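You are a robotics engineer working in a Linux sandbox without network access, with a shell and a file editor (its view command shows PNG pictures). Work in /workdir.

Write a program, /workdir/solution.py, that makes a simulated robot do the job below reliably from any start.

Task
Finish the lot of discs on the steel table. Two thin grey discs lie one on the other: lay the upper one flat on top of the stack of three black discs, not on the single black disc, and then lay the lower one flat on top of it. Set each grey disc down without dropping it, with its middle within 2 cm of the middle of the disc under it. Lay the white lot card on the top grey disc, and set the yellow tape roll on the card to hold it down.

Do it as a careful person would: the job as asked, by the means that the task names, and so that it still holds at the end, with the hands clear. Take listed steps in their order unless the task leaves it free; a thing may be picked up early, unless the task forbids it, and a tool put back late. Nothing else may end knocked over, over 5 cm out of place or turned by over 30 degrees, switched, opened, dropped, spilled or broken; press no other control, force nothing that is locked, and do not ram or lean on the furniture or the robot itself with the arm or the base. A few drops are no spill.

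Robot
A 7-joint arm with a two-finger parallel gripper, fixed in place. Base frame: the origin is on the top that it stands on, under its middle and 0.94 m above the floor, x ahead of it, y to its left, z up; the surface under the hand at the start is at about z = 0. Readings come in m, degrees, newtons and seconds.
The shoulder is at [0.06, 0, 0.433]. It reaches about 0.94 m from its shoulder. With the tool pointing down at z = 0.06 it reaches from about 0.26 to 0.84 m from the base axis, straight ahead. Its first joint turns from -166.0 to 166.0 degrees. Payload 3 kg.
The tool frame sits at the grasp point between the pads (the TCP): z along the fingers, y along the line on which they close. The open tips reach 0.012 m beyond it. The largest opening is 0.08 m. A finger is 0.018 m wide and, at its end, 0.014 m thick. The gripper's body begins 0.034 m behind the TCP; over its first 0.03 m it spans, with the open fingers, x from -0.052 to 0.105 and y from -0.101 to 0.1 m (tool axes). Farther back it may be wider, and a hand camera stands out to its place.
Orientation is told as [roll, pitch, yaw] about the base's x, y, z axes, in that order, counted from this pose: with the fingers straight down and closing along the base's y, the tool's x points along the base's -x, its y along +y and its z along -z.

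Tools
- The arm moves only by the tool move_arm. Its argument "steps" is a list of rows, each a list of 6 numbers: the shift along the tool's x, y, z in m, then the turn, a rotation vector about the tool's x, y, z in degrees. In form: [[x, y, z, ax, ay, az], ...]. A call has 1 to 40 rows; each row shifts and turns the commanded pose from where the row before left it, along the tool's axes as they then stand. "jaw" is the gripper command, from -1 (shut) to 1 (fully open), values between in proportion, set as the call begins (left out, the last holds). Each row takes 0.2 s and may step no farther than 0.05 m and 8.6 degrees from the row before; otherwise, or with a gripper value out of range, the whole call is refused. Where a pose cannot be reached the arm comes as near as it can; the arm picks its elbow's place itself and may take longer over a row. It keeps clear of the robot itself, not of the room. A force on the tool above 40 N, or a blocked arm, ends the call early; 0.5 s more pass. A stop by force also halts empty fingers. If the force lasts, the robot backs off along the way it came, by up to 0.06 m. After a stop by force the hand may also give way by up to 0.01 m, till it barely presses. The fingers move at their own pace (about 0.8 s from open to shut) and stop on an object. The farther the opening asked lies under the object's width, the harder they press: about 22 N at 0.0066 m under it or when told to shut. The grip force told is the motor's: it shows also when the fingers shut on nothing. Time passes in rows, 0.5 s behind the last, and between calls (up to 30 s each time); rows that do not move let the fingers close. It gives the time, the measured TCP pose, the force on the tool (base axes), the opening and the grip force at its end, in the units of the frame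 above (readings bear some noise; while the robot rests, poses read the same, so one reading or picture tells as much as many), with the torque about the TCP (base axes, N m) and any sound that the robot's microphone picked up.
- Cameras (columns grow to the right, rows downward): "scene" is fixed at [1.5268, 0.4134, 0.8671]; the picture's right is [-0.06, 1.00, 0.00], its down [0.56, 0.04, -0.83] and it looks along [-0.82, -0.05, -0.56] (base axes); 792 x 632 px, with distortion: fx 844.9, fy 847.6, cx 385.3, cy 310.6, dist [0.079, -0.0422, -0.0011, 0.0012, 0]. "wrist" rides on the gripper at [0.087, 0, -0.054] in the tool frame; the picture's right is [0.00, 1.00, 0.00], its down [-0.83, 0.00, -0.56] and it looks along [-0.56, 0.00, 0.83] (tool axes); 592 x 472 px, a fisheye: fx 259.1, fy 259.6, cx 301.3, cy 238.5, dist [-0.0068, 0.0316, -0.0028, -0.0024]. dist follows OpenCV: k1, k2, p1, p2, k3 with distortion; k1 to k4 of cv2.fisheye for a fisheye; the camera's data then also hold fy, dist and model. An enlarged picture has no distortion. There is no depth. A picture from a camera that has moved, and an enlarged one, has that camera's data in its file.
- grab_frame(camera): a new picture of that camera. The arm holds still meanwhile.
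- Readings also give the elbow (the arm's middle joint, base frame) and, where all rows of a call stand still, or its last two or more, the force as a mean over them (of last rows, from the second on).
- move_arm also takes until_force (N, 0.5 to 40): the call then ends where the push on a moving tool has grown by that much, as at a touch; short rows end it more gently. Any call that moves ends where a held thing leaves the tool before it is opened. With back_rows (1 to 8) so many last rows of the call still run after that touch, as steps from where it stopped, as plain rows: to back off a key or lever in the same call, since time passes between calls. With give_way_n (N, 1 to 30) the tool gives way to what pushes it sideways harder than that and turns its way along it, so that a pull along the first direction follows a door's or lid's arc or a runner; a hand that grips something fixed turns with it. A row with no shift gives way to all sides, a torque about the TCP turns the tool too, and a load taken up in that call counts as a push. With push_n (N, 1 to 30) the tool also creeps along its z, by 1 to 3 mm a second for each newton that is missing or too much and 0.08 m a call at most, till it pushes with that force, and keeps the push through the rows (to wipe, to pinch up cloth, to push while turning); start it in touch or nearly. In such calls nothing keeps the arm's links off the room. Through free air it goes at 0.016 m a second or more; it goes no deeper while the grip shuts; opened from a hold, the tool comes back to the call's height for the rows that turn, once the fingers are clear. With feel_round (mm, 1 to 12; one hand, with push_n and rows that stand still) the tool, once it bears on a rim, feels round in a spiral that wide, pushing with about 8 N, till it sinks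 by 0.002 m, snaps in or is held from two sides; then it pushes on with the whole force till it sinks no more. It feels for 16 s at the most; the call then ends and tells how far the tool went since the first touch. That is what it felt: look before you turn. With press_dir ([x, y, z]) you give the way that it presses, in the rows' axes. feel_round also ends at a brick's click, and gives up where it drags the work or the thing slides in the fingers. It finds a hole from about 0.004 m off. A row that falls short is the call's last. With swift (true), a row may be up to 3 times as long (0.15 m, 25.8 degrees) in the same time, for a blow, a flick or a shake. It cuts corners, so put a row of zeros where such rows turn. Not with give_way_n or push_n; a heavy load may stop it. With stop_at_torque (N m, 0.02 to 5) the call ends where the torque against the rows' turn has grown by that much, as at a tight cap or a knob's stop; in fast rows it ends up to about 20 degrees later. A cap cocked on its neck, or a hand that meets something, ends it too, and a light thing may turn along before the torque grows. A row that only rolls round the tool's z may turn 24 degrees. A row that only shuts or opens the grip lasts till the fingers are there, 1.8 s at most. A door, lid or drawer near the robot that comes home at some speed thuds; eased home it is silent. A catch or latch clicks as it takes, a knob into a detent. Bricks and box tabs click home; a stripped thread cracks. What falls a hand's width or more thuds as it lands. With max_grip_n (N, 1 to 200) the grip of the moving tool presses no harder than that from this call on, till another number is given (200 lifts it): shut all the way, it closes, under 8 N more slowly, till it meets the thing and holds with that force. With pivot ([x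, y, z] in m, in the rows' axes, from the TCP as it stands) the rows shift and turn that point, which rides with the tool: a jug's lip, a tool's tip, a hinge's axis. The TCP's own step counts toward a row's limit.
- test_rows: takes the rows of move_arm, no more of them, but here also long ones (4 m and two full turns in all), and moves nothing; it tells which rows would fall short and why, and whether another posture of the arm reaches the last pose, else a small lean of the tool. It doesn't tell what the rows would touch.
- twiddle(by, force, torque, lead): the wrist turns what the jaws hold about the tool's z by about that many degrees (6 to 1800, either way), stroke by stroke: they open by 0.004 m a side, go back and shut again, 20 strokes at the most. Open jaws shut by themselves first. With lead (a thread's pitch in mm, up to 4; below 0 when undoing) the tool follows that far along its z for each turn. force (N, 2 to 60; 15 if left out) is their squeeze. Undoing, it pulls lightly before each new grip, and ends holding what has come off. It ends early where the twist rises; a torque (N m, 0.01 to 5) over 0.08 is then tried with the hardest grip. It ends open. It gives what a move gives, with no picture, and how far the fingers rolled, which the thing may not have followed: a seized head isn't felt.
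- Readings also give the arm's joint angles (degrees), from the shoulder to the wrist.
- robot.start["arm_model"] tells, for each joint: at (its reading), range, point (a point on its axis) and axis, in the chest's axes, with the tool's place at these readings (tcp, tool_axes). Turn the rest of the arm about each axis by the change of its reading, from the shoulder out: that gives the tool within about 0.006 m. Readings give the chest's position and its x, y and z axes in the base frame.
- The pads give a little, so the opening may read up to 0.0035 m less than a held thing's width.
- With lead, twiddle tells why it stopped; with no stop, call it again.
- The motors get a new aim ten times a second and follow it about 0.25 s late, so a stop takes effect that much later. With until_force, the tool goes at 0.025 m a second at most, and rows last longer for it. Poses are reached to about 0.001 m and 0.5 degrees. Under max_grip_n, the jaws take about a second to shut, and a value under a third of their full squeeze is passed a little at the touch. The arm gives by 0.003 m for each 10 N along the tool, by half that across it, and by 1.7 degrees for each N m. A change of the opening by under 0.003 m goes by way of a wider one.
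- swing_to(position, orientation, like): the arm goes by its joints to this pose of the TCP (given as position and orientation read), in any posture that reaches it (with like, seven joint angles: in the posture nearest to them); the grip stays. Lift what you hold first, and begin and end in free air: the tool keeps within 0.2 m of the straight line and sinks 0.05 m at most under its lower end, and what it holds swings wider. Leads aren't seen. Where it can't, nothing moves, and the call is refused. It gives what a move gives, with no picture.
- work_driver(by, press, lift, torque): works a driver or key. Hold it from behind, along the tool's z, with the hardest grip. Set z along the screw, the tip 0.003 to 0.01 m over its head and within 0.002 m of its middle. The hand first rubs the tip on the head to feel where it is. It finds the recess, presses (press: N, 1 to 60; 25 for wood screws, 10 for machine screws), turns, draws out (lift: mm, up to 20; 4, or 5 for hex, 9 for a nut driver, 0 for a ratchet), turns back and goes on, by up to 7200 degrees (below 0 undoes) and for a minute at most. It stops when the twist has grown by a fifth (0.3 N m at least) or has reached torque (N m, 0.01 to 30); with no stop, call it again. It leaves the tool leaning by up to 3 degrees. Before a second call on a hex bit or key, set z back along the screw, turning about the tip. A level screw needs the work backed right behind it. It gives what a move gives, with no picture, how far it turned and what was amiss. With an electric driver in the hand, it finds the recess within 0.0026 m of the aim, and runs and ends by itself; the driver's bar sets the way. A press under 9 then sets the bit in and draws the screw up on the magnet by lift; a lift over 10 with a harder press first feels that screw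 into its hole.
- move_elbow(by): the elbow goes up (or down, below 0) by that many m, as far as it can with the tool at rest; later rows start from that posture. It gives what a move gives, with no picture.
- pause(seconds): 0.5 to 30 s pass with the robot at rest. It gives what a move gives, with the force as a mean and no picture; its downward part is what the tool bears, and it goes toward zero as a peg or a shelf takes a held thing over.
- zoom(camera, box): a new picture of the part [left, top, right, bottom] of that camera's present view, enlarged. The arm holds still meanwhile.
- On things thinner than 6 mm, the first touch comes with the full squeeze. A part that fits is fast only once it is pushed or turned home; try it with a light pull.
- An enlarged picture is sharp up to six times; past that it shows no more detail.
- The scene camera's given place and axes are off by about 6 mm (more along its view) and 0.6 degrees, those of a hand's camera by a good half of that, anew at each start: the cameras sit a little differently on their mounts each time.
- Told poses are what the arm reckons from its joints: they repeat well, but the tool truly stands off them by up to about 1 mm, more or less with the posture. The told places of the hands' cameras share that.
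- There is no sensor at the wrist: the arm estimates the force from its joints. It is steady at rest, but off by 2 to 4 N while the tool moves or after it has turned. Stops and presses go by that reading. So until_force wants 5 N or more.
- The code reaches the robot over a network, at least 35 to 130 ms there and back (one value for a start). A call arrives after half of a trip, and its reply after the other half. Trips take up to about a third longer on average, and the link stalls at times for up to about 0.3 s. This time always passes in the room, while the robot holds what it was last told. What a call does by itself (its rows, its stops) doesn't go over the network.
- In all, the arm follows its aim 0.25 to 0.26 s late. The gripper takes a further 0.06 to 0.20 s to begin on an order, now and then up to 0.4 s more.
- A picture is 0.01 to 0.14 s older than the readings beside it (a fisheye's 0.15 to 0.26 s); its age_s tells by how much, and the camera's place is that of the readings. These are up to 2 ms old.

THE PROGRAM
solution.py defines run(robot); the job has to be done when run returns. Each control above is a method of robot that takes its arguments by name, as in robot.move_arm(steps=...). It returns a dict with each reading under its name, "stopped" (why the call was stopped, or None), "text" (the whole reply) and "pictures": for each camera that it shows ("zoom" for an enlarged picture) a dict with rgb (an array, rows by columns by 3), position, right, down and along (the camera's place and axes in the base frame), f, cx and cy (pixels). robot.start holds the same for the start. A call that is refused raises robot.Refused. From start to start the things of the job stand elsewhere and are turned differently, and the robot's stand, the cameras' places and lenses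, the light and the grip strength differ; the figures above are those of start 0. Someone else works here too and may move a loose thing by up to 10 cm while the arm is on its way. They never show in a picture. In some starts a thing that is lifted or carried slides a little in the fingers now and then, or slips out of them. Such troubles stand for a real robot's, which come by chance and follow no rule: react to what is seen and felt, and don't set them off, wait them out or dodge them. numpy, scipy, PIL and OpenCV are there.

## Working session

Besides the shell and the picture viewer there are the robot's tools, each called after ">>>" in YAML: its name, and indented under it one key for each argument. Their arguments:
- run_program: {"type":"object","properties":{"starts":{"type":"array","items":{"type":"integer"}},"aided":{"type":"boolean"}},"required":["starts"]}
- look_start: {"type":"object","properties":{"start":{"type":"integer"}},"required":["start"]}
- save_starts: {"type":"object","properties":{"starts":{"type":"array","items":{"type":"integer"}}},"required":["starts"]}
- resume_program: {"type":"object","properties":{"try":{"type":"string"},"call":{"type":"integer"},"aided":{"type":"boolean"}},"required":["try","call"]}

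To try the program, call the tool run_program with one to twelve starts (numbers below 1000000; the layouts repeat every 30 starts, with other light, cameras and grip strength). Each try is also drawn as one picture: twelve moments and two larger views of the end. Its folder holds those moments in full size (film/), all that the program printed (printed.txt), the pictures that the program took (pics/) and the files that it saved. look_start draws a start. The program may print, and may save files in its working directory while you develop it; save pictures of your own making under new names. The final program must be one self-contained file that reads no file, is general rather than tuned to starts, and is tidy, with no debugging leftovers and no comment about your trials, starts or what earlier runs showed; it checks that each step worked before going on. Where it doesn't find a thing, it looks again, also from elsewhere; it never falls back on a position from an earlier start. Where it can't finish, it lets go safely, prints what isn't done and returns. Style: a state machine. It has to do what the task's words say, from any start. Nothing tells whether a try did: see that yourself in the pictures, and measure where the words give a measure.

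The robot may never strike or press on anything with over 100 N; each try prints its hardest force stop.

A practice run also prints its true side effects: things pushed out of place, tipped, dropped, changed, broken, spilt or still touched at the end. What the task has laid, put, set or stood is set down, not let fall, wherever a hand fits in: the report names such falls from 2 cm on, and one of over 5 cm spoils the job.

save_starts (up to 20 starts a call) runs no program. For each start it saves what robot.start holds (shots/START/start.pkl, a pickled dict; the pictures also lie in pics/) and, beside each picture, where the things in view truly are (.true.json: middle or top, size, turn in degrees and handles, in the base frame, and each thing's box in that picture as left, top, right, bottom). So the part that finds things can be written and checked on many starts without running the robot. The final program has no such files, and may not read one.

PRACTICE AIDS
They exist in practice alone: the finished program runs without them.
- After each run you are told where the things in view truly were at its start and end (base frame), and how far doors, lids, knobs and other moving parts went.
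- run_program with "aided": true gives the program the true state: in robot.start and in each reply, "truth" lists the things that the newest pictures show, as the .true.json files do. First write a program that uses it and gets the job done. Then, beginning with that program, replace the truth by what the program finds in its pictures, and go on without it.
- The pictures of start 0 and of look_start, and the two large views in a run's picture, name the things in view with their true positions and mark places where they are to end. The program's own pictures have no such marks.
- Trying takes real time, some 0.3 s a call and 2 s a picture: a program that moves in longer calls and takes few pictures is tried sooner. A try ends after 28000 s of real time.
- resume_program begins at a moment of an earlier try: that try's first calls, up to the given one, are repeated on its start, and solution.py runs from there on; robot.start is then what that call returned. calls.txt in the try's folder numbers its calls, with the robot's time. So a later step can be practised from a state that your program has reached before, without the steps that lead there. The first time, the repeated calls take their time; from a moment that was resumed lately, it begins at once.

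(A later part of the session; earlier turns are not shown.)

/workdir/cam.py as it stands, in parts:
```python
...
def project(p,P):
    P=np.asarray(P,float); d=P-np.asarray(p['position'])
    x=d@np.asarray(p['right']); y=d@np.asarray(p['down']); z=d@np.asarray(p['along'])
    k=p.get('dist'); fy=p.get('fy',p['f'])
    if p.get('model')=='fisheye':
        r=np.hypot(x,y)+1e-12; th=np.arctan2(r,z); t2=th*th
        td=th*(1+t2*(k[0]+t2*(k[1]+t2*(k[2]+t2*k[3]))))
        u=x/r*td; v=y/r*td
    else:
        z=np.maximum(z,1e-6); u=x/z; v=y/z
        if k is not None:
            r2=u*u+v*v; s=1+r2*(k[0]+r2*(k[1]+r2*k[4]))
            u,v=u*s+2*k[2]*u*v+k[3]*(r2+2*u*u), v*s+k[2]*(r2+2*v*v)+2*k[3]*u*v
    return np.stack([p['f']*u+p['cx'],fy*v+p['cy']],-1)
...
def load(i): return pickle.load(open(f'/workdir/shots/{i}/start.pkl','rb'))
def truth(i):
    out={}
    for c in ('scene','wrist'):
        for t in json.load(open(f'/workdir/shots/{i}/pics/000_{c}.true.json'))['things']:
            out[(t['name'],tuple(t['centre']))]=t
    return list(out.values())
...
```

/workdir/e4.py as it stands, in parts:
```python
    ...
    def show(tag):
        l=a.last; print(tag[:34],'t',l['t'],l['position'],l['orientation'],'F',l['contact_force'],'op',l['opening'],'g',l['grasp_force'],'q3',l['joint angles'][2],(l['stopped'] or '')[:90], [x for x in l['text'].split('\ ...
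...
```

```bash
cd /workdir; mkdir -p src; cat > src/a_head.py <<'E'
"""Finishes the lot of discs: both grey discs onto the black stack, then the lot card, then the tape roll.

A disc is held by the web between its middle hole and one of the six holes round it. The card is
pinched across its width, after being drawn nearer if the hand cannot stand upright over it. The
roll is held from outside. The scene camera gives rough places; the wrist camera, calibrated on
the holes of the stack, measures each thing just before it is gripped and again after it is laid.

Lengths are in metres, angles in degrees, forces in newtons; places are in the base frame.
"""
from dataclasses import dataclass, field, replace
from itertools import product

import cv2
import numpy as np
from scipy.ndimage import gaussian_filter1d, maximum_filter
from scipy.optimize import least_squares
from scipy.spatial import ConvexHull
from scipy.spatial.transform import Rotation

# The things of the job.
DISC_RADIUS = 0.155
GREY_THICK = 0.013
STACK_HEIGHT = 0.060
HOLE_RADIUS = 0.014
HOLE_PITCH = 0.070
CARD_LENGTH = 0.127
CARD_WIDTH = 0.076
CARD_THICK = 0.002
ROLL_RADIUS = 0.0335
ROLL_HEIGHT = 0.040

# The robot.
TIP = 0.012                    # the fingertips reach this far beyond the TCP
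FINGER_THICK = 0.014
WIDE_OPEN = 0.080
HOLE_OPENING = HOLE_PITCH - FINGER_THICK
ROW_TIME = 0.2
STAND_LOW = np.array([-0.20, -0.14, 0.07])     # the plate that the arm stands on
STAND_HIGH = np.array([0.14, 0.215, 0.10])
TOOL_DOWN = np.diag([-1.0, 1.0, -1.0])
UP = np.array([0.0, 0.0, 1.0])


# ---------------------------------------------------------------------------------- geometry

def heading(angle):
    """The level unit vector (or vectors) at this angle from the base's x."""
    a = np.radians(angle)
    return np.stack([np.cos(a), np.sin(a), np.zeros_like(a)], axis=-1)


def bearing(vector):
    return np.degrees(np.arctan2(vector[..., 1], vector[..., 0]))


def wrap(angle, period=360.0):
    return (angle + period / 2) % period - period / 2


def apart(a, b):
    """The level distance between places."""
    return np.linalg.norm((np.asarray(a) - np.asarray(b))[..., :2], axis=-1)


def at_height(place, z):
    return np.array([place[0], place[1], z])


def turn(vector):
    """The rotation matrix of a rotation vector in degrees."""
    return Rotation.from_rotvec(vector, degrees=True).as_matrix()


def turn_vector(matrix):
    return Rotation.from_matrix(matrix).as_rotvec(degrees=True)


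def box_corners(xs, ys, zs):
    return np.array(list(product(xs, ys, zs)), float)


@dataclass(frozen=True)
class Pose:
    """A place, a yaw (not wrapped) and a lean after it, as a level rotation vector.

    For a thing the place is the middle of its top face; for the tool it is the TCP.
    """
    place: np.ndarray
    yaw: float = 0.0
    lean: np.ndarray = field(default_factory=lambda: np.zeros(3))

    @property
    def axes(self):
        return turn(self.lean) @ turn(self.yaw * UP)

    @property
    def tool_axes(self):
        return self.axes @ TOOL_DOWN

    @property
    def tilt(self):
        return float(np.linalg.norm(self.lean))

    @staticmethod
    def of(place, axes, near_yaw=0.0):
        swing = np.cross(UP, axes[:, 2])
        sine = np.linalg.norm(swing)
        lean = swing / max(sine, 1e-12) * np.degrees(np.arctan2(sine, axes[2, 2]))
        yaw = bearing((turn(-lean) @ axes)[:, 0])
        return Pose(np.array(place, float), near_yaw + wrap(yaw - near_yaw), lean)

    def carry(self, points):
        """Points given in this pose's own axes, in the base frame."""
        return self.place + points @ self.axes.T

    def shifted(self, by):
        return replace(self, place=self.place + by)

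    def at(self, z):
        return replace(self, place=at_height(self.place, z))

    def toward(self, other, part):
        return Pose(self.place + part * (other.place - self.place),
                    self.yaw + part * (other.yaw - self.yaw),
                    self.lean + part * (other.lean - self.lean))

E
cat > src/b_vision.py <<'E'

# ------------------------------------------------------------------------------------ vision

HOLES = np.vstack([np.zeros(3), HOLE_PITCH * heading(np.arange(0.0, 360.0, 60.0))])


class View:
    """A picture with its camera: maps between places and pixels."""

    def __init__(self, picture, mount=np.zeros(6)):
        self.rgb = np.asarray(picture["rgb"], np.float32)
        self.fisheye = picture.get("model") == "fisheye"
        self.focal = np.array([picture["f"], picture.get("fy", picture["f"])])
        self.middle = np.array([picture["cx"], picture["cy"]])
        self.dist = np.asarray(picture.get("dist", np.zeros(5)), float)
        self.told_place = np.asarray(picture["position"], float)
        told = np.column_stack([picture["right"], picture["down"], picture["along"]])
        self.told_axes = Rotation.from_matrix(told).as_matrix()
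        self.remount(mount)
        self.shade = np.log(cv2.GaussianBlur(self.rgb.mean(axis=2), (0, 0), 0.6) + 25)
        self.clear = np.zeros(self.shade.shape, np.uint8)
        self.clear[2:-2, 2:-2] = 1
        if self.fisheye:
            rows, columns = np.indices(self.shade.shape)
            off_axis = np.hypot(columns - self.middle[0], rows - self.middle[1])
            self.clear[off_axis > 0.485 * self.shade.shape[1]] = 0

    def remount(self, mount):
        """Corrects the told camera by a shift and a turn, both in its own axes."""
        self.place = self.told_place + self.told_axes @ mount[:3]
        self.axes = self.told_axes @ turn(mount[3:])

    def hide_hand(self, tool, opening):
        """Marks the parts of a wrist picture that the gripper covers."""
        half = opening / 2
        boxes = [box_corners((-0.033, 0.033), (y, y + 0.0208), (-0.033, -0.06))
                 for y in np.linspace(-0.104, 0.104, 10, endpoint=False)]
        for side in (1, -1):
            tip = box_corners((-0.010, 0.010), (half - 0.002, half + 0.015), (TIP + 0.001,))
            root = box_corners((-0.012, 0.012), (half - 0.002, half + 0.029), (-0.02, -0.04))
            boxes.append(np.vstack([tip, root]) * [1, side, 1])
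        covered = np.zeros_like(self.clear)
        for box in boxes:
            outline = self.pixels(tool.place + box @ tool.tool_axes.T)
            cv2.fillConvexPoly(covered, cv2.convexHull(np.int32(np.round(outline))), 1)
        self.clear[cv2.dilate(covered, np.ones((7, 7), np.uint8)) > 0] = 0

    def _bend(self, angle):
        return angle * np.polyval([*self.dist[3::-1], 1.0], angle ** 2)

    def pixels(self, places):
        x, y, z = np.moveaxis((places - self.place) @ self.axes, -1, 0)
        if self.fisheye:
            off = np.hypot(x, y) + 1e-12
            scale = self._bend(np.minimum(np.arctan2(off, z), 1.5)) / off
            u, v = x * scale, y * scale
        else:
            depth = np.maximum(z, 0.8 * np.hypot(x, y) + 1e-9)
            x, y = x / depth, y / depth
            k1, k2, p1, p2, k3 = self.dist
            r2 = x * x + y * y
            scale = 1 + r2 * (k1 + r2 * (k2 + r2 * k3))
            u = x * scale + 2 * p1 * x * y + p2 * (r2 + 2 * x * x)
            v = y * scale + 2 * p2 * x * y + p1 * (r2 + 2 * y * y)
        return np.stack([u, v], axis=-1) * self.focal + self.middle

    def on_plane(self, pixels, z):
        """Where the rays of these pixels meet the level plane at height z."""
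        flat = (np.asarray(pixels, float) - self.middle) / self.focal
        if self.fisheye:
            bent = np.linalg.norm(flat, axis=1) + 1e-12
            angles = np.linspace(0, 1.4, 1400)
            angle = np.interp(bent, self._bend(angles), angles)
            rays = np.column_stack([flat * (np.sin(angle) / bent)[:, None], np.cos(angle)])
        else:
            straight = cv2.undistortPoints(flat[:, None], np.eye(3), self.dist)[:, 0]
            rays = np.column_stack([straight, np.ones(len(flat))])
        rays = rays @ self.axes.T
        return self.place + rays * ((z - self.place[2]) / np.minimum(rays[:, 2:], -1e-3))

    def sample(self, places, image=None):
        """The image (log brightness by default) at a 2-D array of places, and which of them show."""
        pixels = self.pixels(places).astype(np.float32)
        values = cv2.remap(self.shade if image is None else image, pixels, None,
                           cv2.INTER_LINEAR, borderMode=cv2.BORDER_REPLICATE)
        return values, cv2.remap(self.clear, pixels, None, cv2.INTER_NEAREST) > 0

    def edges(self, points, normals, reach):
        """Along each normal, the offset of the steepest rise in brightness, its size, and if it shows."""
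        steps = np.linspace(-1.5 * reach, 1.5 * reach, 61)
        values, shown = self.sample(points[:, None] + steps[:, None] * normals[:, None])
        smooth = gaussian_filter1d(values, 2.0, axis=1, mode="nearest")
        slope = np.gradient(smooth, axis=1)
        rows = np.arange(len(points))
        best = 10 + np.argmax(slope[:, 10:51], axis=1)
        before, peak, after = (slope[rows, best + k] for k in (-1, 0, 1))
        between = np.clip(0.5 * (before - after) / np.minimum(before - 2 * peak + after, -1e-9), -1, 1)
        rise = smooth[rows, best + 8] - smooth[rows, best - 8]
        visible = shown[rows, best + 8] & shown[rows, best - 8] & shown[:, 30]
        return steps[best] + between * (steps[1] - steps[0]), rise, visible


class Plan:
    """A view laid out on a level plane as if seen from above, as a field of edge directions."""
    CELL = 0.002

    def __init__(self, view, middle, half):
        self.size = 2 * int(half / self.CELL) + 1
        self.corner = middle - self.CELL * (self.size // 2) * np.array([1.0, 1.0, 0.0])
        rows, columns = np.indices((self.size, self.size))
        shade, shown = view.sample(self.place(columns, rows))
        self.shown = cv2.erode(shown.astype(np.float32), np.ones((5, 5), np.uint8))
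        shade = cv2.GaussianBlur(shade, (0, 0), 0.8)
        slope = np.dstack([cv2.Sobel(shade, cv2.CV_32F, *order, scale=0.125) for order in ((1, 0), (0, 1))])
        self.rise = slope * (self.shown / (np.linalg.norm(slope, axis=2) + 0.02))[..., None]

    def place(self, column, row):
        return self.corner + self.CELL * np.stack([column, row, np.zeros_like(row)], axis=-1)

    def read(self, image, places):
        cells = np.round((places - self.corner)[..., :2] / self.CELL).astype(int)
        cells = np.clip(cells, 0, self.size - 1)
        return image[cells[..., 1], cells[..., 0]]

    def peaks(self, score, least, count):
        rows, columns = np.nonzero((score == maximum_filter(score, 11)) & (score > least))
        order = np.argsort(-score[rows, columns])[:count]
        return self.place(columns[order], rows[order])


def robust_solve(matrix, wanted, scale):
    """Linear least squares that pays little heed to rows which miss by more than scale."""
    weight = np.ones(len(wanted))
    for soft in scale * np.array([4, 3, 2, 1, 1, 1]):
        answer = np.linalg.lstsq(matrix * weight[:, None], wanted * weight, rcond=None)[0]
        miss = wanted - matrix @ answer
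        weight = 1 / (1 + (miss / soft) ** 2)
    return answer, miss


def pixel_size(view, place):
    return np.linalg.norm(place - view.place) / view.focal[0]


@dataclass
class Sighting:
    """A thing as one view shows it; for a disc also the holes that were measured."""
    pose: Pose
    view: View
    score: float
    holes: np.ndarray = None
    pixels: np.ndarray = None


def measure_holes(view, disc, reach):
    """The numbers and middle pixels of the disc's holes whose rims show as circles."""
    spokes = heading(np.arange(0.0, 360.0, 10.0))
    normals = spokes @ disc.axes.T
    numbers, middles = [], []
    for number, middle in enumerate(disc.carry(HOLES)):
        offset, rise, shown = view.edges(middle + HOLE_RADIUS * normals, normals, reach)
        good = shown & (rise > 0.04)
        if shown.mean() < 0.75 or good.mean() < 0.5:
            continue
        slack = max(0.0007, 0.5 * pixel_size(view, middle))
        fit, miss = robust_solve(np.column_stack([spokes[good, :2], np.ones(good.sum())]), offset[good], slack)
        if np.sum(np.abs(miss) < 1.5 * slack) >= 0.5 * len(spokes) and abs(fit[2]) < 0.004:
            numbers.append(number)
            middles.append(middle + disc.axes[:, :2] @ fit[:2])
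    return np.array(numbers, int), view.pixels(np.reshape(middles, (-1, 3)))


def fit_disc(view, disc, holes, pixels, may_tilt):
    """The pose of a disc from the pixels of its holes, and the largest miss in pixels."""
    def pose(x):
        return Pose(x[:3], x[3], np.array([*x[4:], 0.0]) if may_tilt else np.zeros(3))

    def misses(x):
        return (view.pixels(pose(x).carry(HOLES[holes])) - pixels).ravel()

    first = [*disc.place, disc.yaw] + (list(disc.lean[:2]) if may_tilt else [])
    fit = least_squares(misses, first, x_scale="jac", loss="soft_l1")
    return pose(fit.x), np.abs(fit.fun).max()


def measure_disc(view, disc, may_tilt=False):
    """Refines a rough pose of a disc; None if its holes are not there."""
    for reach in (0.007, 0.004, 0.003):
        holes, pixels = measure_holes(view, disc, reach)
        if len(holes) < 4:
            return None
        disc, miss = fit_disc(view, disc, holes, pixels, may_tilt)
    if miss * pixel_size(view, disc.place) > 0.003:
        return None
    return Sighting(disc, view, len(holes), holes, pixels)


def find_discs(view, middle, half):
    """All discs whose tops lie near the height of middle, by their pattern of holes."""
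    plan = Plan(view, middle, half)
    y, x = np.mgrid[-10:11, -10:11] * plan.CELL
    radius = np.hypot(x, y) + 1e-9
    ring = np.exp(-0.5 * ((radius - HOLE_RADIUS) / 0.0015) ** 2)
    ring /= ring.sum()
    roundness = sum(cv2.filter2D(plan.rise[..., k], -1, ring * along / radius) for k, along in enumerate((x, y)))
    shown = cv2.filter2D(plan.shown, -1, ring)
    votes = maximum_filter(roundness, 5) - 0.2 * shown
    spots = plan.peaks(roundness, 0.2, 80)
    guesses = []
    for first, second in product(spots, spots):
        scale = apart(first, second) / HOLE_PITCH
        if not 0.75 < scale < 1.3:
            continue
        yaw = bearing(second - first)
        pattern = scale * HOLES @ turn(yaw * UP).T
        for centre in (first, first + pattern[2]):
            place = view.place + (centre - view.place) / scale
            guesses.append((plan.read(votes, centre + pattern).sum(), centre, Pose(place, yaw)))
    found, tried = [], []
    for vote, centre, guess in sorted(guesses, key=lambda g: -g[0]):
        if vote < 0.8 or len(tried) >= 12:
            break
        if any(apart(centre, c) < near for c, near in tried):
            continue
        seen = measure_disc(view, guess)
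        if seen is None or len(seen.holes) < 7:
            leaning = measure_disc(view, guess, may_tilt=True)
            if leaning and len(leaning.holes) >= 6 and (seen is None or len(leaning.holes) > len(seen.holes)):
                seen = leaning
        good = seen is not None and len(seen.holes) >= 5 and -0.03 < seen.pose.place[2] < 0.16
        tried.append((centre, 0.15 if good else 0.01))
        if good:
            found.append(seen)
    return found


def redness(seen):
    """Log of red over blue on a disc's face: the black discs are browner than the grey ones."""
    face = np.array([r * heading(np.arange(0.0, 360.0, 5.0)) for r in np.linspace(0.095, 0.14, 8)])
    colours, shown = seen.view.sample(seen.pose.carry(face), seen.view.rgb)
    red, _, blue = np.median(colours[shown], axis=0) + 1
    return float(np.log(red / blue))


def card_outline():
    """Points round the card in its own axes, their inward normals, and the side of each."""
    points, normals, sides = [], [], []
    for side, angle in enumerate((0.0, 90.0, 180.0, 270.0)):
        depth, span = (CARD_WIDTH, CARD_LENGTH) if side % 2 else (CARD_LENGTH, CARD_WIDTH)
        for along in np.linspace(-0.46, 0.46, int(span / 0.004)) * span:
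            points.append(depth / 2 * heading(angle) + along * heading(angle + 90))
            normals.append(-heading(angle))
            sides.append(side)
    return np.array(points), np.array(normals), np.array(sides)


CARD_POINTS, CARD_NORMALS, CARD_SIDES = card_outline()


def measure_card(view, card):
    """Refines a rough pose of the card by its edges; None unless they fit and it bears print."""
    swing = np.cross(CARD_POINTS, CARD_NORMALS)[:, 2]
    grow = np.sum(CARD_POINTS * CARD_NORMALS, axis=1)
    matrix = np.column_stack([CARD_NORMALS[:, :2], swing, grow])
    slack = max(0.0006, 0.6 * pixel_size(view, card.place))
    scale = 1.0
    for reach in (0.008, 0.005, 0.003):
        offset, rise, shown = view.edges(card.carry(scale * CARD_POINTS), CARD_NORMALS @ card.axes.T, reach)
        good = shown & (rise > 0.03)
        if good.sum() < 30:
            return None
        steady = np.diag([0.05, 0.05, 0.005, 0.02])
        fit, miss = robust_solve(np.vstack([matrix[good], steady]),
                                 np.concatenate([offset[good], [0, 0, 0, 0.02 * (1 - scale)]]), slack)
        card = replace(card, place=card.carry(np.array([*fit[:2], 0.0])), yaw=card.yaw + np.degrees(fit[2]))
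        scale += fit[3]
    fitting = np.zeros(len(good), bool)
    fitting[good] = np.abs(miss[:-4]) < 1.5 * slack
    sides = [fitting[CARD_SIDES == side].mean() for side in range(4)]
    if sorted(sides)[1] < 0.25 or fitting.sum() < 0.6 * shown.sum() or abs(scale - 1) > 0.07:
        return None
    return Sighting(card, view, fitting.mean()) if bears_print(view, card) else None


def bears_print(view, card):
    """Whether the face is pale paper with dark print along just one of its long edges."""
    y, x = np.meshgrid(np.linspace(-0.033, 0.033, 45), np.linspace(-0.055, 0.055, 75), indexing="ij")
    colours, shown = view.sample(card.carry(np.dstack([x, y, np.zeros_like(x)])), view.rgb)
    if shown.mean() < 0.5:
        return False
    paper = np.percentile(colours[shown], 70, axis=0)
    grey = colours.mean(axis=2).astype(np.float32)
    around = cv2.morphologyEx(grey, cv2.MORPH_CLOSE, np.ones((7, 7), np.uint8))
    ink = (grey < 0.7 * around) & shown
    blank, printed = sorted(ink[side * y > 0.008].mean() for side in (1, -1))
    return paper.min() > 70 and paper.min() > 0.7 * paper.max() and printed > 0.025 and blank < 0.5 * printed


def find_card(view, middle, half):
    """The card, if it lies flat with its top near the height of middle."""
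    plan = Plan(view, middle, half)
    long, short = (int(round(size / 2 / plan.CELL)) for size in (CARD_LENGTH, CARD_WIDTH))
    rise = cv2.GaussianBlur(plan.rise, (0, 0), 1.0)
    shape = (plan.size, plan.size)
    best, yaws = np.zeros(shape, np.float32), np.zeros(shape, np.float32)
    for yaw in np.arange(0.0, 180.0, 5.0):
        square = cv2.getRotationMatrix2D((plan.size // 2, plan.size // 2), yaw, 1.0)
        level = cv2.warpAffine(rise, square, shape) @ np.float32(square[:, :2].T)
        ends = cv2.blur(level[..., 0], (1, 2 * short - 3))
        flanks = cv2.blur(level[..., 1], (2 * long - 3, 1))
        sides = np.stack([np.roll(ends, long, 1), -np.roll(ends, -long, 1),
                          np.roll(flanks, short, 0), -np.roll(flanks, -short, 0)])
        score = cv2.warpAffine((sides.sum(0) - sides.max(0)) / 3, square, shape,
                               flags=cv2.INTER_LINEAR | cv2.WARP_INVERSE_MAP)
        yaws[score > best] = yaw
        best = np.maximum(best, score)
    seen = [measure_card(view, Pose(spot, float(plan.read(yaws, spot)))) for spot in plan.peaks(best, 0.12, 8)]
    return max(filter(None, seen), key=lambda s: s.score, default=None)


def find_roll(view, middle, half):
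    """The tape roll, if it stands with its top at the height of middle, by its yellow outline."""
    red, green, blue = np.moveaxis(cv2.GaussianBlur(view.rgb, (0, 0), 0.8), 2, 0)
    yellow = (np.minimum(red, green) - blue > 0.28 * green + 5) & (green > 0.8 * red) & (red > 0.75 * green)
    yellow = cv2.morphologyEx(np.uint8(yellow) & view.clear, cv2.MORPH_CLOSE, np.ones((3, 3), np.uint8))
    inner = cv2.erode(view.clear, np.ones((5, 5), np.uint8))
    found = []
    for contour in cv2.findContours(yellow, cv2.RETR_EXTERNAL, cv2.CHAIN_APPROX_NONE)[0]:
        outline = contour[:, 0][inner[contour[:, 0, 1], contour[:, 0, 0]] > 0]
        if len(outline) < 40 or cv2.contourArea(contour) < 150:
            continue
        top = view.on_plane(outline, middle[2])[:, :2]
        drop = view.on_plane(outline, middle[2] - ROLL_HEIGHT)[:, :2] - top
        first = np.median(top + drop / 2, axis=0)
        if apart(first, middle[:2]) > half:
            continue

        def misses(x):
            part = np.clip(np.sum((x[:2] - top) * drop, axis=1) / (np.sum(drop * drop, axis=1) + 1e-12), 0, 1)
            return np.linalg.norm(top + part[:, None] * drop - x[:2], axis=1) - x[2]

        slack = max(0.0015, 1.2 * pixel_size(view, at_height(first, middle[2])))
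        fit = least_squares(misses, [*first, ROLL_RADIUS], loss="cauchy", f_scale=slack)
        fitting = np.mean(np.abs(fit.fun) < slack)
        if fitting > 0.55 and abs(fit.x[2] - ROLL_RADIUS) < 0.003 + slack:
            found.append(Sighting(Pose(at_height(fit.x, middle[2])), view, fitting))
    return max(found, key=lambda s: s.score, default=None)


def calibrate(sightings, height):
    """The wrist camera's mounting error and the pose of a flat disc of known height, from several views.

    Also gives the mean miss in pixels, which is large if the views do not agree.
    """
    first = sightings[0].pose
    spreads = np.array([0.005] * 3 + [0.5] * 3)

    def misses(x):
        rows = []
        for seen in sightings:
            seen.view.remount(x[:6])
            disc = Pose(x[6:9], x[9] + 60 * round((seen.pose.yaw - first.yaw) / 60))
            rows.append((seen.view.pixels(disc.carry(HOLES[seen.holes])) - seen.pixels).ravel() / 0.3)
        return np.concatenate(rows + [x[:6] / spreads, [(x[8] - height) / 0.0005]])

    fit = least_squares(misses, [0.0] * 6 + [*first.place, first.yaw], x_scale="jac", loss="soft_l1")
    return fit.x[:6], Pose(fit.x[6:9], fit.x[9]), 0.3 * np.abs(fit.fun[:-7]).mean()

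E
cat > tv.py <<'E'
import sys,time,pickle
exec(open('src/a_head.py').read()+open('src/b_vision.py').read())
from cam import load,truth
import os
ids=[int(a) for a in sys.argv[1:]] or sorted(int(d) for d in os.listdir('shots'))
for i in ids:
    s=load(i); T=truth(i); line=f'{i}:'
    for c in ('scene','wrist'):
        v=View(s['pictures'][c])
        if c=='wrist': v.hide_hand(Pose(np.array(s['position'])),0.08)
        t0=time.time(); D=find_discs(v,np.array([0.55,0.1,0.035]),0.7); t1=time.time()
        C=find_card(v,np.array([0.55,0.2,0.002]),0.65); t2=time.time()
        R=find_roll(v,np.array([0.55,0.2,0.04]),0.65); t3=time.time()
        line+=f' |{c[0]}'
        for d in D:
            t=min([t for t in T if 'disc' in t['name']],key=lambda t:np.linalg.norm(np.array([*t['centre'][:2],t['foot_top_z'][1]])-d.pose.place))
            e=apart(t['centre'],d.pose.place)
            line+=f" {t['name'][0] if e<0.05 else '?'}{e*1000 if e<0.05 else 0:.0f}/z{d.pose.place[2]*1000:.0f}/n{d.score}/r{redness(d)*100:.0f}"+('T' if d.pose.tilt else '')
        for n,x in (('index card',C),('tape roll',R)):
            t=[t for t in T if t['name']==n]
            line+=f" {n[0].upper()}"+('--' if x is None else f"{apart(t[0]['centre'],x.pose.place)*1000:.0f}({x.score:.2f})" if t else '?')
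    print(line,flush=True)
print('times',t1-t0,t2-t1,t3-t2)
E
python3 tv.py
```

```text
0: |s b9/z67/n7/r15 t11/z34/n7/r1 I6(1.00) T6(1.00) |w t4/z21/n7/r-1 b4/z55/n7/r14 ?0/z48/n5/r-4 I-- T4(1.00)
1: |s b3/z61/n7/r18 t1/z28/n7/r7 I1(1.00) T1(1.00) |w b3/z56/n7/r14 t3/z23/n7/r2 I-- T--
2: |s b17/z73/n7/r23 t15/z44/n7/r13 ?0/z34/n5/r28 I20(1.00) T24(1.00) |w t3/z26/n7/r15 ?0/z17/n5/r6 I-- T2(1.00)
3: |s b4/z59/n7/r26 t2/z22/n7/r14 I4(1.00) T2(0.96) |w t4/z27/n7/r10 I980(0.63) T11(0.79)
4: |s b18/z63/n7/r22 t17/z22/n7/r9 I18(1.00) T18(1.00) |w t3/z19/n7/r1 b5/z49/n7/r13 ?0/z-6/n6/r4 I8(1.00) T5(0.99)
5: |s b15/z72/n7/r23 t24/z43/n7/r12 I32(1.00) T27(1.00) |w t1/z23/n7/r21 b3/z59/n7/r34 ?0/z27/n6/r13 I-- T3(1.00)
6: |s b3/z60/n7/r7 t5/z30/n7/r-7 I2(1.00) T1(1.00) |w b2/z63/n7/r10 ?0/z6/n5/r4 I0(1.00) T0(0.99)
7: |s b6/z63/n7/r19 t7/z31/n7/r6 ?0/z21/n5/r23 I8(1.00) T9(1.00) |w b5/z54/n7/r14 t5/z20/n7/r1 I-- T5(1.00)
8: |s b4/z59/n7/r-3 t6/z27/n7/r-14 ?0/z17/n5/r1 I4(1.00) T4(1.00) |w ?0/z16/n7/r5 b3/z56/n6/r4 I-- T7(1.00)
9: |s b4/z71/n7/r23 t5/z34/n7/r9 I6(1.00) T8(0.97) |w t6/z22/n7/r18 I657(0.79) T4(0.89)
10: |s b6/z48/n7/r29 ?0/z4/n7/r31 t8/z18/n7/r16 I10(1.00) T12(1.00) |w b3/z56/n7/r25 t4/z24/n5/r13 I5(1.00) T5(1.00)
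11: |s b19/z59/n7/r17 t18/z31/n7/r4 b20/z15/n6/r21 I21(0.99) T21(1.00) |w b2/z61/n7/r9 b2/z24/n7/r11 I-- T1(0.98)
12: |s b10/z63/n7/r16 ?0/z23/n7/r19 t9/z25/n7/r3 I9(1.00) T9(0.98) |w b4/z58/n7/r3 t4/z25/n6/r-9 ?0/z-29/n5/r-4 I-- T3(0.91)
13: |s b15/z45/n7/r15 t16/z10/n7/r4 I13(1.00) T19(1.00) |w t2/z26/n5/r4 I-- T3(1.00)
14: |s b16/z58/n7/r21 t10/z29/n7/r9 I19(0.74) T22(1.00) |w t6/z28/n7/r6 I3(1.00) T1(1.00)
15: |s b8/z57/n7/r5 ?0/z17/n7/r8 t7/z19/n7/r-6 I6(1.00) T3(1.00) |w ?0/z17/n7/r9 b4/z61/n5/r7 I-- T4(1.00)
16: |s b5/z57/n7/r22 b6/z17/n7/r24 t4/z22/n7/r11 I4(0.99) T3(0.99) |w b5/z60/n7/r22 I-- T9(1.00)
17: |s b5/z66/n7/r-0 t6/z25/n7/r-13 ?0/z27/n6/r2 I2(1.00) T4(1.00) |w b2/z58/n7/r-8 t3/z25/n5/r-19 ?0/z58/n6/r-9T I1(0.98) T3(0.77)
18: |s b10/z53/n7/r35 t11/z21/n7/r22 I12(1.00) T13(0.99) |w t6/z22/n7/r7 I-- T--
19: |s b8/z42/n7/r33 t8/z10/n7/r21 ?0/z-1/n6/r36 I13(1.00) T16(0.99) |w t1/z27/n7/r7 b3/z62/n6/r21 I-- T2(1.00)
20: |s b8/z61/n7/r29 t4/z33/n7/r18 I12(1.00) T11(1.00) |w t7/z28/n7/r16 ?0/z-15/n6/r20 I-- T1(0.78)
21: |s b22/z60/n7/r3 t24/z36/n7/r-6 ?0/z13/n6/r5 I23(1.00) T22(1.00) |w b5/z54/n7/r-4 I7(1.00) T8(1.00)
22: |s b14/z69/n7/r7 t11/z32/n7/r-6 I11(1.00) T10(1.00) |w t3/z28/n6/r4 ?0/z-24/n5/r2 I804(0.77) T2(0.99)
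23: |s b17/z62/n7/r31 t15/z33/n7/r17 ?0/z20/n7/r34 I19(1.00) T20(1.00) |w t3/z24/n7/r11 b2/z57/n7/r23 I-- T5(0.84)
24: |s b5/z60/n7/r20 t1/z21/n7/r9 I4(1.00) T2(1.00) |w t2/z22/n7/r15 ?0/z-4/n5/r10 I1035(0.61) T8(0.97)
25: |s b11/z63/n7/r18 ?0/z21/n7/r22 t11/z34/n7/r7 I12(1.00) T12(1.00) |w t1/z22/n7/r11 ?0/z17/n7/r25 I-- T4(1.00)
26: |s b8/z54/n7/r22 t7/z19/n7/r8 I9(1.00) T8(1.00) |w t5/z26/n7/r3 I-- T11(0.65)
27: |s b13/z64/n7/r8 t13/z26/n7/r-2 I13(1.00) T13(1.00) |w b6/z49/n5/r16 t5/z20/n5/r5 I-- T12(0.89)
28: |s b9/z69/n7/r7 t13/z38/n7/r-5 I15(1.00) T12(1.00) |w b4/z59/n7/r10 b4/z19/n7/r11 I-- T4(0.96)
29: |s b17/z55/n7/r11 t19/z22/n7/r-3 I15(0.98) T15(1.00) |w t1/z30/n7/r-9 ?0/z23/n6/r-2 I1027(0.78) T2(0.99)
times 0.20530128479003906 0.28124427795410156 0.0050296783447265625
```

```bash
cd /workdir; ls; cat src/a_head.py
```

```text
cam.py
e1.py
e2.py
e3.py
e4.py
e5.py
explib.py
mont.py
pics
runs
shots
solution.py
src
start0
summ.py
tv.py
v
"""Finishes the lot of discs: both grey discs onto the black stack, then the lot card, then the tape roll.

A disc is held by the web between its middle hole and one of the six holes round it. The card is
pinched across its width, after being drawn nearer if the hand cannot stand upright over it. The
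roll is held from outside. The scene camera gives rough places; the wrist camera, calibrated on
the holes of the stack, measures each thing just before it is gripped and again after it is laid.

Lengths are in metres, angles in degrees, forces in newtons; places are in the base frame.
"""
from dataclasses import dataclass, field, replace
from itertools import product

import cv2
import numpy as np
from scipy.ndimage import gaussian_filter1d, maximum_filter
from scipy.optimize import least_squares
from scipy.spatial import ConvexHull
from scipy.spatial.transform import Rotation

# The things of the job.
DISC_RADIUS = 0.155
GREY_THICK = 0.013
STACK_HEIGHT = 0.060
HOLE_RADIUS = 0.014
HOLE_PITCH = 0.070
CARD_LENGTH = 0.127
CARD_WIDTH = 0.076
CARD_THICK = 0.002
ROLL_RADIUS = 0.0335
ROLL_HEIGHT = 0.040

# The robot.
TIP = 0.012                    # the fingertips reach this far beyond the TCP
FINGER_THICK = 0.014
WIDE_OPEN = 0.080
HOLE_OPENING = HOLE_PITCH - FINGER_THICK
ROW_TIME = 0.2
STAND_LOW = np.array([-0.20, -0.14, 0.07])     # the plate that the arm stands on
STAND_HIGH = np.array([0.14, 0.215, 0.10])
TOOL_DOWN = np.diag([-1.0, 1.0, -1.0])
UP = np.array([0.0, 0.0, 1.0])


# ---------------------------------------------------------------------------------- geometry

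def heading(angle):
    """The level unit vector (or vectors) at this angle from the base's x."""
    a = np.radians(angle)
    return np.stack([np.cos(a), np.sin(a), np.zeros_like(a)], axis=-1)


def bearing(vector):
    return np.degrees(np.arctan2(vector[..., 1], vector[..., 0]))


def wrap(angle, period=360.0):
    return (angle + period / 2) % period - period / 2


def apart(a, b):
    """The level distance between places."""
    return np.linalg.norm((np.asarray(a) - np.asarray(b))[..., :2], axis=-1)


def at_height(place, z):
    return np.array([place[0], place[1], z])


def turn(vector):
    """The rotation matrix of a rotation vector in degrees."""
    return Rotation.from_rotvec(vector, degrees=True).as_matrix()


def turn_vector(matrix):
    return Rotation.from_matrix(matrix).as_rotvec(degrees=True)


def box_corners(xs, ys, zs):
    return np.array(list(product(xs, ys, zs)), float)


@dataclass(frozen=True)
class Pose:
    """A place, a yaw (not wrapped) and a lean after it, as a level rotation vector.

    For a thing the place is the middle of its top face; for the tool it is the TCP.
    """
    place: np.ndarray
    yaw: float = 0.0
    lean: np.ndarray = field(default_factory=lambda: np.zeros(3))

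    @property
    def axes(self):
        return turn(self.lean) @ turn(self.yaw * UP)

    @property
    def tool_axes(self):
        return self.axes @ TOOL_DOWN

    @property
    def tilt(self):
        return float(np.linalg.norm(self.lean))

    @staticmethod
    def of(place, axes, near_yaw=0.0):
        swing = np.cross(UP, axes[:, 2])
        sine = np.linalg.norm(swing)
        lean = swing / max(sine, 1e-12) * np.degrees(np.arctan2(sine, axes[2, 2]))
        yaw = bearing((turn(-lean) @ axes)[:, 0])
        return Pose(np.array(place, float), near_yaw + wrap(yaw - near_yaw), lean)

    def carry(self, points):
        """Points given in this pose's own axes, in the base frame."""
        return self.place + points @ self.axes.T

    def shifted(self, by):
        return replace(self, place=self.place + by)

    def at(self, z):
        return replace(self, place=at_height(self.place, z))

    def toward(self, other, part):
        return Pose(self.place + part * (other.place - self.place),
                    self.yaw + part * (other.yaw - self.yaw),
                    self.lean + part * (other.lean - self.lean))
```

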